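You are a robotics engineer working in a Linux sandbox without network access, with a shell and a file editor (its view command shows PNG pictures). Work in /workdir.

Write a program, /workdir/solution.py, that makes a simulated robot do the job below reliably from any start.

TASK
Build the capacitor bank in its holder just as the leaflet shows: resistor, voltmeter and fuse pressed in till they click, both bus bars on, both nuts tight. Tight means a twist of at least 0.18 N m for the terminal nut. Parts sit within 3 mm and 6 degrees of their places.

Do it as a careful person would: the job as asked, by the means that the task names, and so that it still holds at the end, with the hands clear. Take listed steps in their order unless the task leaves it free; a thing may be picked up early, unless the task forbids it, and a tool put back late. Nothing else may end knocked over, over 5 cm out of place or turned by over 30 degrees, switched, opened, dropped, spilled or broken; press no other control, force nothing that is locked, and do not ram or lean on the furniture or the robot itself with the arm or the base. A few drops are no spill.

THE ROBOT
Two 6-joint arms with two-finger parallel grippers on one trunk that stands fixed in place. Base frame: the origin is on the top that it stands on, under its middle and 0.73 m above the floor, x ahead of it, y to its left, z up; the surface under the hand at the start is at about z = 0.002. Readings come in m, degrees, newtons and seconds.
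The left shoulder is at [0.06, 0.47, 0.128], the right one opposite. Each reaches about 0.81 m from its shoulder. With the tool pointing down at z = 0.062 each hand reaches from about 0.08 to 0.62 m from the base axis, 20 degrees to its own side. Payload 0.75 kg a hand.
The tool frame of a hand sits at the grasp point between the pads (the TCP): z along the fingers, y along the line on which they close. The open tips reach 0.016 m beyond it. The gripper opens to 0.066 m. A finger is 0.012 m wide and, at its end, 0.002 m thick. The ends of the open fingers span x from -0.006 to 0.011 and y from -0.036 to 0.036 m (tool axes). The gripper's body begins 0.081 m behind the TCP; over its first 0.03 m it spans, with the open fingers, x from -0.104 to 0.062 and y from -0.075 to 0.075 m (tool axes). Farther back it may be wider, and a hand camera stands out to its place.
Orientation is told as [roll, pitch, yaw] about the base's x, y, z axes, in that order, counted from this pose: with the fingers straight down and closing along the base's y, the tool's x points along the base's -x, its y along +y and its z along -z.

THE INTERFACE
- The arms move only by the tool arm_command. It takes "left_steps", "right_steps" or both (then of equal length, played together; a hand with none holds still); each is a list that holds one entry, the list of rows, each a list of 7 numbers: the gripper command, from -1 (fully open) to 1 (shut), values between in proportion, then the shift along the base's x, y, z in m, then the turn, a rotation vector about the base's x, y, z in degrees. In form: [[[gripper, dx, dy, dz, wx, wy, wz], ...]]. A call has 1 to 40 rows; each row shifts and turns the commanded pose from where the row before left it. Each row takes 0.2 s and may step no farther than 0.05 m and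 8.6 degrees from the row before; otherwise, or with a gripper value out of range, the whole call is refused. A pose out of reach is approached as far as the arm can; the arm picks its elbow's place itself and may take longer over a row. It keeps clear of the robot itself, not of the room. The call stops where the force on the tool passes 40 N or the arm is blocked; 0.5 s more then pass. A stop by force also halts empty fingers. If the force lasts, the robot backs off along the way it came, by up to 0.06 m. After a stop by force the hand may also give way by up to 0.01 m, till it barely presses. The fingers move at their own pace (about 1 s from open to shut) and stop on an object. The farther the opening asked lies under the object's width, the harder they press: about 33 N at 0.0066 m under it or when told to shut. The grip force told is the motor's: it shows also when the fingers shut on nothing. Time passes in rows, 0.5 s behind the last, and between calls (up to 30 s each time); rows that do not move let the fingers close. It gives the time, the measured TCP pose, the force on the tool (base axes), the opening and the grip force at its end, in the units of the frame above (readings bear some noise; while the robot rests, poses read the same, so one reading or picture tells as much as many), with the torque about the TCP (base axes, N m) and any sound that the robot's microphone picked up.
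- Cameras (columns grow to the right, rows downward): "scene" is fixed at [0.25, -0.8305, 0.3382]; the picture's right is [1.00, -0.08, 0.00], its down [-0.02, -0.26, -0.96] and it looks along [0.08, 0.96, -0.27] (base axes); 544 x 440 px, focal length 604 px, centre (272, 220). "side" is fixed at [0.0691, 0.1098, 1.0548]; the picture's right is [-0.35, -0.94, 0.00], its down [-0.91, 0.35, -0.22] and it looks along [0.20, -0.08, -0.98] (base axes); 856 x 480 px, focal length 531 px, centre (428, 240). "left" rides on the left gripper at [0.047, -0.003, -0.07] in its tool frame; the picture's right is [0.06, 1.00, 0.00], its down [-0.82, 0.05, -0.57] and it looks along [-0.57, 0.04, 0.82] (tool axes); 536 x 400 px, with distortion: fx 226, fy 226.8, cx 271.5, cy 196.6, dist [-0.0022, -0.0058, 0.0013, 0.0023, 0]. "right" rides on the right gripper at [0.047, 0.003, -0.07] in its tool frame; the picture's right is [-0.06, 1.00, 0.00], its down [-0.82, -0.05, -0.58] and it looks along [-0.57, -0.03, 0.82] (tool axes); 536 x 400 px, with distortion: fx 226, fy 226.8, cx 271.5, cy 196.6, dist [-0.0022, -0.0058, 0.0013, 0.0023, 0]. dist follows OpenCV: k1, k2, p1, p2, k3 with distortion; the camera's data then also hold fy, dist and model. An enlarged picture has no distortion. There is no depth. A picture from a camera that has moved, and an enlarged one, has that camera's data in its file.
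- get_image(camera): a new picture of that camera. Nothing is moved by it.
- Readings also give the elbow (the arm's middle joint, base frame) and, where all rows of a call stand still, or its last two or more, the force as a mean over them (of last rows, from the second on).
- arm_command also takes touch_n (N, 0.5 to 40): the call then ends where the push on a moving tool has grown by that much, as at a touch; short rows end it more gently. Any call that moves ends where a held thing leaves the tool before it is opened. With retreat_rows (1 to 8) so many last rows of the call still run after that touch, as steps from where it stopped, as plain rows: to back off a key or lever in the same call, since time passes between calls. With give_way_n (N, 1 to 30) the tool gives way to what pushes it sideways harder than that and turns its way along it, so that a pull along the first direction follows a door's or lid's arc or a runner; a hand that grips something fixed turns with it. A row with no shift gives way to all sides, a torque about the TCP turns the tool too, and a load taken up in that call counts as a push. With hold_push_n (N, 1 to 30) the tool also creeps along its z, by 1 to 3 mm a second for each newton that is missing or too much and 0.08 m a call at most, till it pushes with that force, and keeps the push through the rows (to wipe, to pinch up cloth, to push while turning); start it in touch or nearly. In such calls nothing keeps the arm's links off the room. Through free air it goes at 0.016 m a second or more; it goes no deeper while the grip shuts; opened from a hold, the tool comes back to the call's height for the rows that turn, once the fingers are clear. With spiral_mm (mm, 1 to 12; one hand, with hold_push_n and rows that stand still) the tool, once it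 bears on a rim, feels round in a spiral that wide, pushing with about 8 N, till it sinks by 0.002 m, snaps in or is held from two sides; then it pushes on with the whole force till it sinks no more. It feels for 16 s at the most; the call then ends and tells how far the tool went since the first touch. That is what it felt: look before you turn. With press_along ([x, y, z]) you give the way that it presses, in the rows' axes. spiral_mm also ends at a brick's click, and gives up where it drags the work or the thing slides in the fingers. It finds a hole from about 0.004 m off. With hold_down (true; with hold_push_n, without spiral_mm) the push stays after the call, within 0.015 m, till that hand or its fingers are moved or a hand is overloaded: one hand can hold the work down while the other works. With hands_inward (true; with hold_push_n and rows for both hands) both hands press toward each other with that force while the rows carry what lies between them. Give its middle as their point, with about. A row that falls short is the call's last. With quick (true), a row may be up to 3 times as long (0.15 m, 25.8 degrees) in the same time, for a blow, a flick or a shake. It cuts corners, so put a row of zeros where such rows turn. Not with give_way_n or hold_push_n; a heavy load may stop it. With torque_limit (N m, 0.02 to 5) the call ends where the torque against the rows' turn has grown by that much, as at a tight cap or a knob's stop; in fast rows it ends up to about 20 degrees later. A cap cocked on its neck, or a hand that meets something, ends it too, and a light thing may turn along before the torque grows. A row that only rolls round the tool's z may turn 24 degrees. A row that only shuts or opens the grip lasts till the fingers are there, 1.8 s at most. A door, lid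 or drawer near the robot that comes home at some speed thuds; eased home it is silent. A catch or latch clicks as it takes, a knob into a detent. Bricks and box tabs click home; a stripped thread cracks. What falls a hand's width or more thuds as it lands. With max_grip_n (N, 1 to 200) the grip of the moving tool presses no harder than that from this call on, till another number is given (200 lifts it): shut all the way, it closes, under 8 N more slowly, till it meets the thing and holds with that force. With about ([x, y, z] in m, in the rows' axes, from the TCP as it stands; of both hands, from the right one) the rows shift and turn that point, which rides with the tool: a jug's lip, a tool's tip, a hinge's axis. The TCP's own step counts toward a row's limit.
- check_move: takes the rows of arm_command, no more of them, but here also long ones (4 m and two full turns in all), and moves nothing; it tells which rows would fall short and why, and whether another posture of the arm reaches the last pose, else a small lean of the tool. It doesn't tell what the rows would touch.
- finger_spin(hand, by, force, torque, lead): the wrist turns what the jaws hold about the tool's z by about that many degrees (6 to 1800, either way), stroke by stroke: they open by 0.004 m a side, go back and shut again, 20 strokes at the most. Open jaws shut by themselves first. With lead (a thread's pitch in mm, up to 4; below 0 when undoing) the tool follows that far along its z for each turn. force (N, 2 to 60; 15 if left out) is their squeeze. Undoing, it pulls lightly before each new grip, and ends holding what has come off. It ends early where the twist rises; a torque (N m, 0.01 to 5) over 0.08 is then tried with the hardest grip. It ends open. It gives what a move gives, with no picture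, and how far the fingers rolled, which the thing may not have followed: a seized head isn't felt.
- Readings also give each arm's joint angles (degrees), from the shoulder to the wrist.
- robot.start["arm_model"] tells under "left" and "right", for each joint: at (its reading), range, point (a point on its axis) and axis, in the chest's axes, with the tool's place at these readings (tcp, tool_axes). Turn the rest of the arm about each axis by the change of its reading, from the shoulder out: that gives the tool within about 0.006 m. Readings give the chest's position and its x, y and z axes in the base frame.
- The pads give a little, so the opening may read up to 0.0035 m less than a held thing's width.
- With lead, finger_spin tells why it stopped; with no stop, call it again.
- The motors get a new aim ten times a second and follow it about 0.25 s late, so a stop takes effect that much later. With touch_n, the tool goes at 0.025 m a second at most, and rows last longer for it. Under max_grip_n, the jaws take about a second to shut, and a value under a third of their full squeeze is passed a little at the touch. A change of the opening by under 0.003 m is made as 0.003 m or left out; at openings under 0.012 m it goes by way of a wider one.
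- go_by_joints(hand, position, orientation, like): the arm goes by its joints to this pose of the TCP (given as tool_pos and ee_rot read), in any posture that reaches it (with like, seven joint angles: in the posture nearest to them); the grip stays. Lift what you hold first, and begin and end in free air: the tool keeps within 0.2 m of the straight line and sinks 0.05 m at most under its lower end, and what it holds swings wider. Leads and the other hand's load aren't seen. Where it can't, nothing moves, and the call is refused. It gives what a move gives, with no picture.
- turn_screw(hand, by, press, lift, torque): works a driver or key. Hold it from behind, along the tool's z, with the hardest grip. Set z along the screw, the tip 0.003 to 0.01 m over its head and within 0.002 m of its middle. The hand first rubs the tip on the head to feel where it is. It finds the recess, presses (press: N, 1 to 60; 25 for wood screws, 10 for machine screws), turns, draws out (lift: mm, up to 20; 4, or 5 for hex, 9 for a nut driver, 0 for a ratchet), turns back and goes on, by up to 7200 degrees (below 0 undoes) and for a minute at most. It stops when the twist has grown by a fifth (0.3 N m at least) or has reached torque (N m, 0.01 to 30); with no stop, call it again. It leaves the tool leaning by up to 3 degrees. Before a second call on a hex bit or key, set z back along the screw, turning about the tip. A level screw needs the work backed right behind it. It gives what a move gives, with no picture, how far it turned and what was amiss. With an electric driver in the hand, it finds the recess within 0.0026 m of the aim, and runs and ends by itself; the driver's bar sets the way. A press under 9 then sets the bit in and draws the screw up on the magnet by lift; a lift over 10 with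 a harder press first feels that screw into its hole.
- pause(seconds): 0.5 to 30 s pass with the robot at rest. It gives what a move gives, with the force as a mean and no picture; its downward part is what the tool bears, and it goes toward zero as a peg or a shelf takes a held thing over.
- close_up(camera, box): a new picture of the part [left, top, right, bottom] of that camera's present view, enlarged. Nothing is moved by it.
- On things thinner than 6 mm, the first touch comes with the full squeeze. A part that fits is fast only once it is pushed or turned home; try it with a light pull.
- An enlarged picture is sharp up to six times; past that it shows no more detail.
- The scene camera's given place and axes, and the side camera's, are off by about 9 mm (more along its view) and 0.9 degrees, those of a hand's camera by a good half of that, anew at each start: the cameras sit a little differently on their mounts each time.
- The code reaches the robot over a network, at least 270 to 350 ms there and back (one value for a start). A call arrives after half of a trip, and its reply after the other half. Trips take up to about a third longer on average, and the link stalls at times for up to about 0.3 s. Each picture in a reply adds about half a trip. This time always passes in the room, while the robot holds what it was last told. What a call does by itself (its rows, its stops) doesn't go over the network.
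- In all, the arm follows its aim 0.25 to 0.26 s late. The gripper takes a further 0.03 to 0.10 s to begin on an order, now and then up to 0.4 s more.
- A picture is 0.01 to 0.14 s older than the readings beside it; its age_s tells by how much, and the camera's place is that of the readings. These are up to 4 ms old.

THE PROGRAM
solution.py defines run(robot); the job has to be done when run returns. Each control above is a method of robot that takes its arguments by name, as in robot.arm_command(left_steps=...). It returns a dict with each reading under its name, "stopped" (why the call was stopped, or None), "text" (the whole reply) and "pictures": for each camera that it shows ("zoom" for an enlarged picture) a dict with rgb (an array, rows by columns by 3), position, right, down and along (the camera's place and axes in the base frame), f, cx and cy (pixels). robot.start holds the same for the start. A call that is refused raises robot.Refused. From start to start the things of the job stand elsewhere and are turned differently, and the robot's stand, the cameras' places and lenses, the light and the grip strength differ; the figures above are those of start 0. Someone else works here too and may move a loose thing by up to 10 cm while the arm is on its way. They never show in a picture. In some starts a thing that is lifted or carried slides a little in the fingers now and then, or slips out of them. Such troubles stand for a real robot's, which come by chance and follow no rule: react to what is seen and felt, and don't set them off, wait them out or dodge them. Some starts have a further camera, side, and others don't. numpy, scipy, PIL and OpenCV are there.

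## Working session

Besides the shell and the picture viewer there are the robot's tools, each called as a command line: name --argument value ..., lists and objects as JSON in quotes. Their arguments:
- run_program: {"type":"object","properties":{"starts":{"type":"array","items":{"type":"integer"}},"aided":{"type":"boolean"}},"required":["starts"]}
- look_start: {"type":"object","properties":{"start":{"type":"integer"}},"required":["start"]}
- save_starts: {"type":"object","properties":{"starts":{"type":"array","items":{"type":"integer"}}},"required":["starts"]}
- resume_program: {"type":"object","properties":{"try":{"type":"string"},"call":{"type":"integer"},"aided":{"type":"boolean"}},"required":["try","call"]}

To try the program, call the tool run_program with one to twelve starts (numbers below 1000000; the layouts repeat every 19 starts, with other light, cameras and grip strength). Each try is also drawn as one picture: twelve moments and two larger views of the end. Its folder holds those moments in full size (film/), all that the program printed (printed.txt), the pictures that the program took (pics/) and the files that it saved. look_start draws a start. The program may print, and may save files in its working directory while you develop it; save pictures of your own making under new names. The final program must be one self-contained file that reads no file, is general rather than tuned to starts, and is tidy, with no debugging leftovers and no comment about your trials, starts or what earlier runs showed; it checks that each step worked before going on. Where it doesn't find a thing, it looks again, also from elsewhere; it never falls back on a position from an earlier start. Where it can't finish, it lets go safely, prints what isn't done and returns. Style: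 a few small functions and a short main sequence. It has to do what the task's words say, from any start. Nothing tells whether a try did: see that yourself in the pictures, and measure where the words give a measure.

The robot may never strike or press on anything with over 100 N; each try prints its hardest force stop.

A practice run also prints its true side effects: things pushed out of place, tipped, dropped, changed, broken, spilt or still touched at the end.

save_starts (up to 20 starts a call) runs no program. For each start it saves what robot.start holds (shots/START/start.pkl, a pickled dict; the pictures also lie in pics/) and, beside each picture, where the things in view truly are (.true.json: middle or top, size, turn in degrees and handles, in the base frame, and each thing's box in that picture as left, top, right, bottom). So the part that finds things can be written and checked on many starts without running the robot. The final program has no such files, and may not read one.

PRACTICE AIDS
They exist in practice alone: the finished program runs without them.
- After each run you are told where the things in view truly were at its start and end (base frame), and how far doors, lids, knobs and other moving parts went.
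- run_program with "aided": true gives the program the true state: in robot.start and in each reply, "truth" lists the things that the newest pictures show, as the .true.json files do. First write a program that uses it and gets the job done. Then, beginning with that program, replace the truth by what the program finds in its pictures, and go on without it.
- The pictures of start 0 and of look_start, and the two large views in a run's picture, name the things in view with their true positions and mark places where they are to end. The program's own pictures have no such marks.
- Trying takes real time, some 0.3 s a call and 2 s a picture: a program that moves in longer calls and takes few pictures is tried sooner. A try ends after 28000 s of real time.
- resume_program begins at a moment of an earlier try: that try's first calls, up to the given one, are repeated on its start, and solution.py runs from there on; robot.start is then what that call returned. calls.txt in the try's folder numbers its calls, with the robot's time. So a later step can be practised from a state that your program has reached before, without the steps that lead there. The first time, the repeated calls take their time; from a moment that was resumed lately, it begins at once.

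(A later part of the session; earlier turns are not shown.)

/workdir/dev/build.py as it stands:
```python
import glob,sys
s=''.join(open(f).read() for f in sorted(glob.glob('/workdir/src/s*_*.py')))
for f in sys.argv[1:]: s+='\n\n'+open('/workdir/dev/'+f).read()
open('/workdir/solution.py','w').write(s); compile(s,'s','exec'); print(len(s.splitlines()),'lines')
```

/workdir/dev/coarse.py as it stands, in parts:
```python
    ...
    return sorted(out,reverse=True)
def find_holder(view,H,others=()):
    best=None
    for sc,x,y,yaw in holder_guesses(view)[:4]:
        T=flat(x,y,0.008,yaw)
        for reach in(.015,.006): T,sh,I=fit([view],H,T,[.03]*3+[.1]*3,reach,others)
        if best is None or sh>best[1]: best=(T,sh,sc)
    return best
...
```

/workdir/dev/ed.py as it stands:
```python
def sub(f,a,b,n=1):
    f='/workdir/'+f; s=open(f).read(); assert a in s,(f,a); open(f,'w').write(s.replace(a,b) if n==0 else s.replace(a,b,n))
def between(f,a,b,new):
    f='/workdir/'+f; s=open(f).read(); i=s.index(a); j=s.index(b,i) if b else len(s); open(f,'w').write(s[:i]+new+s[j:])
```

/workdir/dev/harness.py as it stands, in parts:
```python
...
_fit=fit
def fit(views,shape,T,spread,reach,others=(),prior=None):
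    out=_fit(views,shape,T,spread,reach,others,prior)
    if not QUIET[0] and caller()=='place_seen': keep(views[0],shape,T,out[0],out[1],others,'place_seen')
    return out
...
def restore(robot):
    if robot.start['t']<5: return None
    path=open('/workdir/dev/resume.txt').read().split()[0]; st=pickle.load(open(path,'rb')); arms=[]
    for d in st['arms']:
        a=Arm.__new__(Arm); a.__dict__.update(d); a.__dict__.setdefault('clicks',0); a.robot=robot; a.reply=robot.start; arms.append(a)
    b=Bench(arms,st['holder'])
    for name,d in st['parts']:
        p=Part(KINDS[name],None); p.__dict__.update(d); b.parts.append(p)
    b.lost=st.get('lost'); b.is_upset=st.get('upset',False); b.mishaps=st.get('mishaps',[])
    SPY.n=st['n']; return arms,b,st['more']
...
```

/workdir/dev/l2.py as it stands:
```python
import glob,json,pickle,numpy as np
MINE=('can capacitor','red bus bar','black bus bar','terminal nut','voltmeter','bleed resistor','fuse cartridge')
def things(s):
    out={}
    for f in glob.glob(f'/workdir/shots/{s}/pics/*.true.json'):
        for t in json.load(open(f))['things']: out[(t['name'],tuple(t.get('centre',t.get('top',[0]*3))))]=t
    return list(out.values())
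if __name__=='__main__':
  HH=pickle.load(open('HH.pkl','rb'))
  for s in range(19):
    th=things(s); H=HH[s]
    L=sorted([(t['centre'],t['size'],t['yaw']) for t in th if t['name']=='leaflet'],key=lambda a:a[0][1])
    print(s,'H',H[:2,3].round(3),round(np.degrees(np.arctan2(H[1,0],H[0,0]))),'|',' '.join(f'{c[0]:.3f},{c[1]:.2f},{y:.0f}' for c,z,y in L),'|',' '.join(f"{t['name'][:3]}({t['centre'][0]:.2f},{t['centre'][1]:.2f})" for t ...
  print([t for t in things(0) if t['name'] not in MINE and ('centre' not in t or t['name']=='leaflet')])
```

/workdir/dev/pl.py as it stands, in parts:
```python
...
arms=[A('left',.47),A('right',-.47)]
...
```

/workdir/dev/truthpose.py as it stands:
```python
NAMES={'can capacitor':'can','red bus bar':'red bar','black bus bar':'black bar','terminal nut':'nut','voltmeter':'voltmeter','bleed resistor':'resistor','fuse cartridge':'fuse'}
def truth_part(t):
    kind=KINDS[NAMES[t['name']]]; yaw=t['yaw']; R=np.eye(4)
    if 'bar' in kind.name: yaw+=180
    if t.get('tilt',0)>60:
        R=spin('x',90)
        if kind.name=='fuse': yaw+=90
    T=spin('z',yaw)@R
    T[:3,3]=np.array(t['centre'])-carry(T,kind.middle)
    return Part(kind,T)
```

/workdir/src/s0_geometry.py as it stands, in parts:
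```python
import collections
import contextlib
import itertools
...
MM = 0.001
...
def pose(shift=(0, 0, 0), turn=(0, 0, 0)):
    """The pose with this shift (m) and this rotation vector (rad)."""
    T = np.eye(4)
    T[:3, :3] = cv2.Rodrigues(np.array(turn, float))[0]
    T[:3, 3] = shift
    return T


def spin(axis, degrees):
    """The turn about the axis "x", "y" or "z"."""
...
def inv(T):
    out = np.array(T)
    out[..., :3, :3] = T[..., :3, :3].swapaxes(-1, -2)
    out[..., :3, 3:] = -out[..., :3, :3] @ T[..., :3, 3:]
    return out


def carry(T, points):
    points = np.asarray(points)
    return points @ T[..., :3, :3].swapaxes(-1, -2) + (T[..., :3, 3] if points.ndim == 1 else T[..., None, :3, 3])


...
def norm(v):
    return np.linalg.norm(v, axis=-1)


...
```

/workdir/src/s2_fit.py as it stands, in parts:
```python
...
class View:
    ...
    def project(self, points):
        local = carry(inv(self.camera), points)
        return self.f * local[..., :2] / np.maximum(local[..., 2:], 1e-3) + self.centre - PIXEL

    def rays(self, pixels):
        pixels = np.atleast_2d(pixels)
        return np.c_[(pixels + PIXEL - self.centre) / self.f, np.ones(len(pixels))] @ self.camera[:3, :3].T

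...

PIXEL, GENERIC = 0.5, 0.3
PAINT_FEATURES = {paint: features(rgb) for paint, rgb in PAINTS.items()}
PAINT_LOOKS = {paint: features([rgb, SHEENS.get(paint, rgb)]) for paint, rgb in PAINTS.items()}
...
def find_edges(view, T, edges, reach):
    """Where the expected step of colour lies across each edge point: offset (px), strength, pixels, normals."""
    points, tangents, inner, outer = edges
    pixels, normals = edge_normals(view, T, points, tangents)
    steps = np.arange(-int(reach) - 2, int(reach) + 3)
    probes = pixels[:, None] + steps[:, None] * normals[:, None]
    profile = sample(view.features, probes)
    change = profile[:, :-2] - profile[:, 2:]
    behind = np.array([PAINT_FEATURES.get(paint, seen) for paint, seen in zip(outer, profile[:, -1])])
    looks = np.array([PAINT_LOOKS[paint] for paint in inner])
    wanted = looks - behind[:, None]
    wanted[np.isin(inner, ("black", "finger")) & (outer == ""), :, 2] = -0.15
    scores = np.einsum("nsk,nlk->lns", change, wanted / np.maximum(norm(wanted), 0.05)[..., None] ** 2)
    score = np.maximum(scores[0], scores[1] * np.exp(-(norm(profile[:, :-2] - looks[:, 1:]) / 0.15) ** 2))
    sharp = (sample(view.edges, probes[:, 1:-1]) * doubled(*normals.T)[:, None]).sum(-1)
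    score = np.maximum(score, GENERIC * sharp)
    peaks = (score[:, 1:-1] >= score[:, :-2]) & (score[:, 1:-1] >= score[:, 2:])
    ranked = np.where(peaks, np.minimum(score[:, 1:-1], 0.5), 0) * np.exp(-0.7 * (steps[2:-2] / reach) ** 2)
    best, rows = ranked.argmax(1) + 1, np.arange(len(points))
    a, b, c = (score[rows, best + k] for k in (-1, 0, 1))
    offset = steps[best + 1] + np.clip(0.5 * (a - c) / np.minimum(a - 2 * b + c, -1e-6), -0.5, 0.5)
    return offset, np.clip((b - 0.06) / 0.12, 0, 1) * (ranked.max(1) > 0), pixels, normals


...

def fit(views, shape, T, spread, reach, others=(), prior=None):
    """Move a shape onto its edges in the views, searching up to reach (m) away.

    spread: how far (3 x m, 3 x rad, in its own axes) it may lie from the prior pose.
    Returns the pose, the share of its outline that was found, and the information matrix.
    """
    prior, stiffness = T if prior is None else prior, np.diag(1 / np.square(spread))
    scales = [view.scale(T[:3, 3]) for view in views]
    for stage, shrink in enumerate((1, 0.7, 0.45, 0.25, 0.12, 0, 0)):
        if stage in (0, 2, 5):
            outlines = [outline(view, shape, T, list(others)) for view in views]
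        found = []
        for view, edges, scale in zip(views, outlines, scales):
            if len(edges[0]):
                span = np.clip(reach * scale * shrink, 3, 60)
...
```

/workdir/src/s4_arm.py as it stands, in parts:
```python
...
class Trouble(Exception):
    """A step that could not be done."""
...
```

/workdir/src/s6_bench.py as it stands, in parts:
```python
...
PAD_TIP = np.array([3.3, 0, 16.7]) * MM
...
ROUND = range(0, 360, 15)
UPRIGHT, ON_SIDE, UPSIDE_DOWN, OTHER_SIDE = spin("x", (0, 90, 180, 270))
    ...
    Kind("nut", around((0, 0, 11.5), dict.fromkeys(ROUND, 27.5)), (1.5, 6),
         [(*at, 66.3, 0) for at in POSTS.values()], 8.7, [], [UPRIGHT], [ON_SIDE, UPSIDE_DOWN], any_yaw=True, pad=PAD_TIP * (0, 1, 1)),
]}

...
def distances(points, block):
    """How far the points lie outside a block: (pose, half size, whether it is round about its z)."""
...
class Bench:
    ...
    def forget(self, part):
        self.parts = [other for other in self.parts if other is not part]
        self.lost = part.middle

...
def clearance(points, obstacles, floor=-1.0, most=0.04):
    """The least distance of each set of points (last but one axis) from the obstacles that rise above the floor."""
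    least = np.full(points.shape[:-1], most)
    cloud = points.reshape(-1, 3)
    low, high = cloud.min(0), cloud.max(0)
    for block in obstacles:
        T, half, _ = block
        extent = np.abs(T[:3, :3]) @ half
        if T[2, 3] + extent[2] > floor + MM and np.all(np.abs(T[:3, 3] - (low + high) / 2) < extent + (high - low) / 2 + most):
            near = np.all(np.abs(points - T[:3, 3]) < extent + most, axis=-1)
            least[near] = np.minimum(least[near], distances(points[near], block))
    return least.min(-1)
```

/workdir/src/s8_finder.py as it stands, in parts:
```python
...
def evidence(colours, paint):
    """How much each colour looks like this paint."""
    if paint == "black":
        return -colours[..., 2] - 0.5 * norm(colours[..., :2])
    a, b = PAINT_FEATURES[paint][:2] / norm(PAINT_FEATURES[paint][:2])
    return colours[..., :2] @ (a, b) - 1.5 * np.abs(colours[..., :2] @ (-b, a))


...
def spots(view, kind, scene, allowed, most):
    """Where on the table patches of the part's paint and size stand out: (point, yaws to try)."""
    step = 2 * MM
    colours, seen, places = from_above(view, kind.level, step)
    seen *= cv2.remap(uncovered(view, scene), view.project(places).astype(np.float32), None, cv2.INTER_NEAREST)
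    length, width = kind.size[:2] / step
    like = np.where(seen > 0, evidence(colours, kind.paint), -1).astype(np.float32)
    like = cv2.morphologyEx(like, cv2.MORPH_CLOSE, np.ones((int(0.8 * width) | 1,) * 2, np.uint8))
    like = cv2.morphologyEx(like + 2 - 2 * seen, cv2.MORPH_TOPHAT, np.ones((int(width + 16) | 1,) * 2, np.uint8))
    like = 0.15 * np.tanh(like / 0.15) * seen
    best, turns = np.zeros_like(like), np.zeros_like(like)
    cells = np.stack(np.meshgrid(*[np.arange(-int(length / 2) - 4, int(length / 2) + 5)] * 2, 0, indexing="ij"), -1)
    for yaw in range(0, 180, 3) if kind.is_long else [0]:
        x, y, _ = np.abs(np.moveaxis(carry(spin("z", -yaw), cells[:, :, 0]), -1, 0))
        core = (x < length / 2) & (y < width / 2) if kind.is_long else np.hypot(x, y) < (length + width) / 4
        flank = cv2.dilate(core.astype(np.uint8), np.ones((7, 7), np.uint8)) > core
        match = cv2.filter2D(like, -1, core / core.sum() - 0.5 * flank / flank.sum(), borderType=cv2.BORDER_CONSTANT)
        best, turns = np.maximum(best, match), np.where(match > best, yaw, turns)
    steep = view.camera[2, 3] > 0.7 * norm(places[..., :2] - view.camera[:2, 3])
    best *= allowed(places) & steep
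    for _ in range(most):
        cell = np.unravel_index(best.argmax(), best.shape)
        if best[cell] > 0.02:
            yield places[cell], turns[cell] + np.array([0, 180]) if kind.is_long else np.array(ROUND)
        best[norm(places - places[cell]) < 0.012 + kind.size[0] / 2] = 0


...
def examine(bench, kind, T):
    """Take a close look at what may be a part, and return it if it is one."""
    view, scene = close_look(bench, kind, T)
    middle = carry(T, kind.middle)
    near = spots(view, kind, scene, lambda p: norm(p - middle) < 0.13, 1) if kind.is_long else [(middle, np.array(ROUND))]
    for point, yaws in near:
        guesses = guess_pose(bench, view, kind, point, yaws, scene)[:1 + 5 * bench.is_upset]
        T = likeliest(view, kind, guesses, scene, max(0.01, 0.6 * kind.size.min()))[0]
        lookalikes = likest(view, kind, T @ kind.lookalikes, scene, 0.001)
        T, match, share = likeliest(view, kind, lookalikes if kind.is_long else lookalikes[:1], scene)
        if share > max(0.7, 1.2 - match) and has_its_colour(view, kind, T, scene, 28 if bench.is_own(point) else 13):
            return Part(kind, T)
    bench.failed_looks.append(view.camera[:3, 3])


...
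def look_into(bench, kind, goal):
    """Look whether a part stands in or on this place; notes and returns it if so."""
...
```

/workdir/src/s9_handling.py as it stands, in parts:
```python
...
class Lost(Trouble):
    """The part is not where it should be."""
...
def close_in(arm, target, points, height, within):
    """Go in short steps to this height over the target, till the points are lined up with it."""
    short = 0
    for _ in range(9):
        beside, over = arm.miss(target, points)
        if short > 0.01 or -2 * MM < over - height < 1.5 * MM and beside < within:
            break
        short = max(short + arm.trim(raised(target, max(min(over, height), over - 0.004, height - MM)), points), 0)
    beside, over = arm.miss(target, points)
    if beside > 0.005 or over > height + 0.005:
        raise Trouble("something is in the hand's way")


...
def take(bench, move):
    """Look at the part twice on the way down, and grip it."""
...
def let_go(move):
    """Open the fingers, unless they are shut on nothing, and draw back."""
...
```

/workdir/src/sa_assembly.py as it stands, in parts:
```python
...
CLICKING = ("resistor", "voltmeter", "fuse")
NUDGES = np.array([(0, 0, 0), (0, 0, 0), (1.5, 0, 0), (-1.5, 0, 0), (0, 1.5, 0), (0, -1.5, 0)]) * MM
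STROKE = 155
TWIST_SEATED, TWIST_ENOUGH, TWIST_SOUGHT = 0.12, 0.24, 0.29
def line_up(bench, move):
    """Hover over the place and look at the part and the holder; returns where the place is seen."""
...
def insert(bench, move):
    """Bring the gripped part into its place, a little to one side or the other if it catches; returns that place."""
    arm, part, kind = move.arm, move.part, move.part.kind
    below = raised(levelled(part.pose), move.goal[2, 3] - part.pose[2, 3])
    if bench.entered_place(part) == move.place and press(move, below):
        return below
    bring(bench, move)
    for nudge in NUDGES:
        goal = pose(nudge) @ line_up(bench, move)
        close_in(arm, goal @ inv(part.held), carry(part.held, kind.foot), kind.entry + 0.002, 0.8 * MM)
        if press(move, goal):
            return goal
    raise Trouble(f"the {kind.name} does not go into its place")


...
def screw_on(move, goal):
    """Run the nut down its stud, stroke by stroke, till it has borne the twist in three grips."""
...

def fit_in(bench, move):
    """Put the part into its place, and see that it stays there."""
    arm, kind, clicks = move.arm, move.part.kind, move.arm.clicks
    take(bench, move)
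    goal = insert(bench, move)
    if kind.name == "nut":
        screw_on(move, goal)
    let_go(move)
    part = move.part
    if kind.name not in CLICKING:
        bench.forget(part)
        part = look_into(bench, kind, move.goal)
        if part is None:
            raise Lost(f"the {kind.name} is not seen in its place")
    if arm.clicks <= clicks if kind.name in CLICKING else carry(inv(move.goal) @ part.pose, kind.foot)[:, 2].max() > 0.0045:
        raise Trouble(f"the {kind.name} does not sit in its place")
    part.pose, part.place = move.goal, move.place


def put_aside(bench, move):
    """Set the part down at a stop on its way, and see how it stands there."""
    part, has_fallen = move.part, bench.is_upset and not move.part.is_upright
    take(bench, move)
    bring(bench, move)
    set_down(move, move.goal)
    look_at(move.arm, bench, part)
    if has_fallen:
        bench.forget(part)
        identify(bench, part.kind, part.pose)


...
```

```bash
cd /workdir; cp -r src bak/src_1830; cat > /tmp/e1.py <<'EOF'
import sys; sys.path.insert(0,'/workdir/dev')
from ed import *
sub('src/s0_geometry.py','import collections\n','''"""Builds the capacitor bank: resistor, voltmeter and fuse, then the cans, the bus bars and the terminal nuts.

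Every thing is located by fitting its shape to the pictures of the hand cameras. The holder serves to calibrate
both arms. A part that cannot go straight to its place is set down and taken anew, and one that is lost is sought.
"""
import collections
''')
sub('src/s2_fit.py','''PIXEL, GENERIC = 0.5, 0.3
PAINT_FEATURES''','''PAINT_FEATURES''')
sub('src/s2_fit.py','self.centre - PIXEL','self.centre - 0.5')
sub('src/s2_fit.py','(pixels + PIXEL - self.centre)','(pixels + 0.5 - self.centre)')
sub('src/s2_fit.py','GENERIC * sharp','0.3 * sharp')
sub('src/s2_fit.py','others=(), prior=None):','others=()):')
sub('src/s2_fit.py','it may lie from the prior pose.','it may lie from T.')
sub('src/s2_fit.py','prior, stiffness = T if prior is None else prior, np.diag','prior, stiffness = T, np.diag')
sub('dev/harness.py','others=(),prior=None):','others=()):'); sub('dev/harness.py','reach,others,prior)','reach,others)')
sub('src/s6_bench.py','''8.7, [], [UPRIGHT], [ON_SIDE, UPSIDE_DOWN], any_yaw=True, pad=PAD_TIP * (0, 1, 1)),''','''8.7, [], [UPRIGHT], [ON_SIDE, UPSIDE_DOWN], any_yaw=True,
         pad=PAD_TIP * (0, 1, 1)),''')
sub('src/s6_bench.py','''        if T[2, 3] + extent[2] > floor + MM and np.all(np.abs(T[:3, 3] - (low + high) / 2) < extent + (high - low) / 2 + most):
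''','''        if T[2, 3] + extent[2] > floor + MM and np.all((T[:3, 3] > low - extent - most) & (T[:3, 3] < high + extent + most)):
''')
between('src/s6_bench.py','    cloud = points.reshape(-1, 3)\n','    return least.min(-1)','''    cloud = points.reshape(-1, 3)
    low, high = cloud.min(0) - most, cloud.max(0) + most
    for block in obstacles:
        middle, extent = block[0][:3, 3], np.abs(block[0][:3, :3]) @ block[1]
        if middle[2] + extent[2] > floor + MM and np.all((middle + extent > low) & (middle - extent < high)):
            near = np.all(np.abs(points - middle) < extent + most, axis=-1)
            least[near] = np.minimum(least[near], distances(points[near], block))
''')
sub('src/s8_finder.py','''    near = spots(view, kind, scene, lambda p: norm(p - middle) < 0.13, 1) if kind.is_long else [(middle, np.array(ROUND))]
''','''    near = spots(view, kind, scene, lambda p: norm(p - middle) < 0.13, 1) if kind.is_long else [(middle, ROUND)]
''')
sub('src/s8_finder.py','''turns[cell] + np.array([0, 180]) if kind.is_long else np.array(ROUND)''','''turns[cell] + np.array([0, 180]) if kind.is_long else ROUND''')
sub('src/s9_handling.py','if short > 0.01 or','if short > 0.013 or')
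sub('src/sa_assembly.py','''NUDGES = np.array([(0, 0, 0), (0, 0, 0), (1.5, 0, 0), (-1.5, 0, 0), (0, 1.5, 0), (0, -1.5, 0)]) * MM
''','''NUDGES = [pose(np.array(shift) * MM) for shift in ((1.5, 0, 0), (-1.5, 0, 0), (0, 1.5, 0), (0, -1.5, 0))]
''')
sub('src/sa_assembly.py','''    """Bring the gripped part into its place, a little to one side or the other if it catches; returns that place."""''','''    """Bring the gripped part into its place, a little turned or to one side if it catches; returns that place."""''')
sub('src/sa_assembly.py','''    for nudge in NUDGES:
        goal = pose(nudge) @ line_up(bench, move)
''','''    for nudge in [*spin("z", (0, 0, 5, -5) if kind.name == "can" else (0, 0)), *NUDGES]:
        goal = line_up(bench, move) @ nudge
''')
between('src/sa_assembly.py','def fit_in(bench, move):','def put_aside','''def seen_seated(bench, move):
    """The part as a look finds it, if it has gone all the way into its place."""
    kind = move.part.kind
    bench.forget(move.part)
    part = look_into(bench, kind, move.goal)
    if part is None:
        raise Lost(f"the {kind.name} is not seen in its place")
    if carry(inv(move.goal) @ part.pose, kind.foot)[:, 2].max() > 0.0045:
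        raise Trouble(f"the {kind.name} does not sit in its place")
    return part


def fit_in(bench, move):
    """Put the part into its place, and hear it click or see that it stays there."""
    kind, clicks = move.part.kind, move.arm.clicks
    take(bench, move)
    goal = insert(bench, move)
    if kind.name == "nut":
        screw_on(move, goal)
    let_go(move)
    if kind.name in CLICKING and move.arm.clicks <= clicks:
        raise Trouble(f"the {kind.name} has not clicked")
    part = move.part if kind.name in CLICKING else seen_seated(bench, move)
    part.pose, part.place = move.goal, move.place


''')
EOF
python3 /tmp/e1.py; awk 'length>120{print FILENAME": "FNR": "length}' src/*.py; grep -n "ROUND" src/*.py; cat dev/pl.py; cat dev/core.py
```

```text
src/s6_bench.py:7:ROUND = range(0, 360, 15)
src/s6_bench.py:65:    Kind("fuse", around((0, 0, 21), dict.fromkeys(ROUND, 18)), (2.5, 6), [(85, FRONT_ROW, 0, 0)], 11.8,
src/s6_bench.py:67:    Kind("can", around((0, 0, 42), dict.fromkeys(ROUND, 40)), (8,), [(x, 0, 0, 0) for x in RINGS], 14,
src/s6_bench.py:68:         [*spin("z", range(10, 360, 10)), *(pose((0, 0, -10.5 * MM)) @ UPSIDE_DOWN @ spin("z", ROUND))],
src/s6_bench.py:72:    Kind("nut", around((0, 0, 11.5), dict.fromkeys(ROUND, 27.5)), (1.5, 6),
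src/s7_planner.py:58:             for yaw in (ROUND if kind.any_yaw else [0])]
src/s8_finder.py:61:            yield places[cell], turns[cell] + np.array([0, 180]) if kind.is_long else ROUND
src/s8_finder.py:119:    tools = (pose(middle) @ spin("z", ROUND)[:, None] @ spin("y", tilts) @ DOWN @ backs).reshape(-1, 4, 4)
src/s8_finder.py:154:    near = spots(view, kind, scene, lambda p: norm(p - middle) < 0.13, 1) if kind.is_long else [(middle, ROUND)]
import os,time
os.environ['SRC']='s[0-9]_*.py'
import core
from core import *
exec(open('/workdir/dev/truthpose.py').read())
from l2 import things
HH=pickle.load(open('/workdir/dev/HH.pkl','rb'))
def A(n,y):
    a=Arm.__new__(Arm); a.name=n; a.shoulder=np.array([.06,y,.128]); a.offsets=np.zeros(6); return a
arms=[A('left',.47),A('right',-.47)]
def bench_of(s):
    H=HH[s]; b=Bench(arms,flat(H[0,3],H[1,3],PLATE_TOP,heading(H[:,0])))
    b.parts=[truth_part(t) for t in things(s) if t['name'] in NAMES]
    return b
def lean(T): return round(np.degrees(np.arccos(min(1,-T[2,2])))*(1 if T[2,0]<0 else -1))
if __name__=='__main__':
  for s in map(int,sys.argv[1:]):
    b=bench_of(s); out=[]; t0=time.time(); n=0
    for name,kind in KINDS.items():
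        for _ in kind.places:
            ps=[p for p in b.parts if p.kind is kind and p.place is None]
            if not ps: out.append(name+' MISSING'); continue
            m=min((plan(b,p) for p in ps),key=lambda m:m.cost); n+=len(ps); p=m.part; txt=f'{name[:3]} {m.cost:.1f}:'
            for k in range(5):
                if not np.isfinite(m.cost): break
                c=clearance(carry(p.pose@m.grasp,hand_points(approach_opening(m.width))),b.obstacles(p),p.bottom)
                txt+=f' {m.arm.name[0].upper()}{"w" if kind.is_long and m.width>.02 else ""}{lean(p.pose@m.grasp)}>{lean(m.goal@m.grasp)}'+(f'(c{c*1000:.0f})' if c<.008 else '')
                p.pose,p.place=m.goal,m.place
                if m.place is not None: break
                m=plan(b,p); n+=1
            out.append(txt)
    print(s,f'{(time.time()-t0)/n:.1f}s',' | '.join(out),flush=True)
import glob,json,pickle,os,sys
def _src(pats):
    for p in pats:
        for f in sorted(glob.glob('/workdir/src/'+p)):
            exec(compile(open(f).read(),f,'exec'),globals())
_src(os.environ.get('SRC','s*_*.py').split())
np.set_printoptions(precision=2,suppress=True,linewidth=170)
def campose(p):
    T=np.eye(4); T[:3,:3]=Rotation.from_matrix(np.array([p['right'],p['down'],p['along']]).T).as_matrix(); T[:3,3]=p['position']; return T
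def loadpic(path):
    if path.endswith('.png'): path=path[:-4]
    p={k:(np.array(v) if isinstance(v,list) else v) for k,v in json.load(open(path+'.json')).items()}
    p['rgb']=cv2.imread(path+'.png')[:,:,::-1].copy()
    return undist(p)
def undist(p):
    if 'dist' in p:
        p=dict(p)
        K=np.array([[p['f'],0,p['cx']],[0,p['fy'],p['cy']],[0,0,1]]); K2=K.copy(); K2[1,1]=p['f']
        p['rgb']=cv2.undistort(p['rgb'],K,np.array(p.pop('dist')),None,K2)
    return p
def loadview(path):
    p=loadpic(path); return View(p,campose(p))
def draw(view,shape,T,others=(),img=None,k=2,reach=3):
    if img is None: img=cv2.resize(view.rgb,None,fx=k,fy=k,interpolation=cv2.INTER_CUBIC)
    e=outline(view,shape,T,list(others))
    if len(e[0]):
        off,st,px,n=find_edges(view,T,e,reach)
        for p,s,o in zip(px,st,off):
            cv2.circle(img,tuple(((p+0.5)*k-0.5).round().astype(int)),1,(0,255,0) if s>0.5 and abs(o)<1.5 else (255,0,255),-1 if k>1 else 1)
    return img
def save(name,rgb): cv2.imwrite('/workdir/pics/'+name,np.ascontiguousarray(rgb[:,:,::-1]))
def grid(ims,cols,name='a.png',w=None):
    if w: ims=[cv2.resize(i,(w,int(w*i.shape[0]/i.shape[1])),interpolation=cv2.INTER_AREA) for i in ims]
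    H=max(i.shape[0] for i in ims); W=max(i.shape[1] for i in ims)
    ims=[np.pad(i,((0,H-i.shape[0]),(0,W-i.shape[1]),(0,0))) for i in ims]
    while len(ims)%cols: ims.append(ims[0]*0)
    save(name,np.vstack([np.hstack(ims[k:k+cols]) for k in range(0,len(ims),cols)]))
def show6(T): t=twist(T); return np.r_[t[:3]*1000,t[3:]/DEG]
def loadckpt(path):
    st=pickle.load(open(path,'rb')); arms=[]
    for d in st['arms']:
        a=Arm.__new__(Arm); a.__dict__.update(d); arms.append(a)
    b=Bench(arms,st['holder'])
    for name,d in st['parts']:
        p=Part(KINDS[name],None); p.__dict__.update(d); b.parts.append(p)
    return b
```

```bash
cd /workdir/dev; export OMP_NUM_THREADS=1; python3 pl.py 3 7 2>&1 | cut -c1-400; cd ..; python3 dev/build.py; python3 - <<'EOF'
import ast,re,sys
src=open('/workdir/solution.py').read(); t=ast.parse(src)
names=[n.name for n in ast.walk(t) if isinstance(n,(ast.FunctionDef,ast.ClassDef))]
for n in t.body:
    if isinstance(n,ast.Assign):
        names+=[x.id for tg in n.targets for x in ast.walk(tg) if isinstance(x,ast.Name)]
for n in set(names):
    if len(re.findall(r'\b'+n+r'\b',src))<2: print('unused',n)
for f in ast.walk(t):
    if isinstance(f,ast.FunctionDef):
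        used={x.id for x in ast.walk(f) if isinstance(x,ast.Name) and isinstance(x.ctx,ast.Load)}
        for a in f.args.args:
            if a.arg not in used and a.arg!='self': print('unused arg',f.name,a.arg)
        for x in ast.walk(f):
            if isinstance(x,ast.Name) and isinstance(x.ctx,ast.Store) and x.id not in used and x.id!='_': print('unused var',f.name,x.id)
import builtins
allst={x.id for x in ast.walk(t) if isinstance(x,ast.Name) and isinstance(x.ctx,ast.Store)}|set(names)|{a.arg for f in ast.walk(t) if isinstance(f,ast.arguments) for a in f.args+[f.kwarg,f.vararg] if a}
for x in ast.walk(t):
    if isinstance(x,ast.Name) and x.id not in allst and not hasattr(builtins,x.id) and x.id not in('np','cv2','itertools','collections','contextlib','Rotation','ConvexHull','least_squares','refusal','trouble'): print('undefined',x.id)
EOF
cd /workdir; python3 -c "import solution"; rm -rf __pycache__
```

```text
3 3.2s res 8.9: R-10>-10 L-40>50 L0>0 | vol 0.4: R0>0 | fus 8.9: R0>0 R-40>50 R0>0 | can 0.2: L0>0 | can 0.3: R10>10 | can 0.6: L10>10 | can 3.2: L-30>-30 R0>0 | bla 1.7: L0>0 | red 0.3: R0>0 | nut 1.3: R0>0 | nut 3.2: R-30>-30 L0>0
7 2.4s res 9.8: R0>0 L-40>50(c5) L0>0 | vol 1.1: R10>10 | fus 10.9: L20>20 R-40>50 R0>0 | can 0.1: L0>0 | can 0.1: L0>0 | can 0.3: L0>0 | can 1.3: L-10>-10 | bla 1.6: L-10>-10 | red 3.3: R-10>-10 R-10>-10 | nut 0.2: R0>0 | nut 2.6: L10>10 L0>0
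1619 lines
unused run
```

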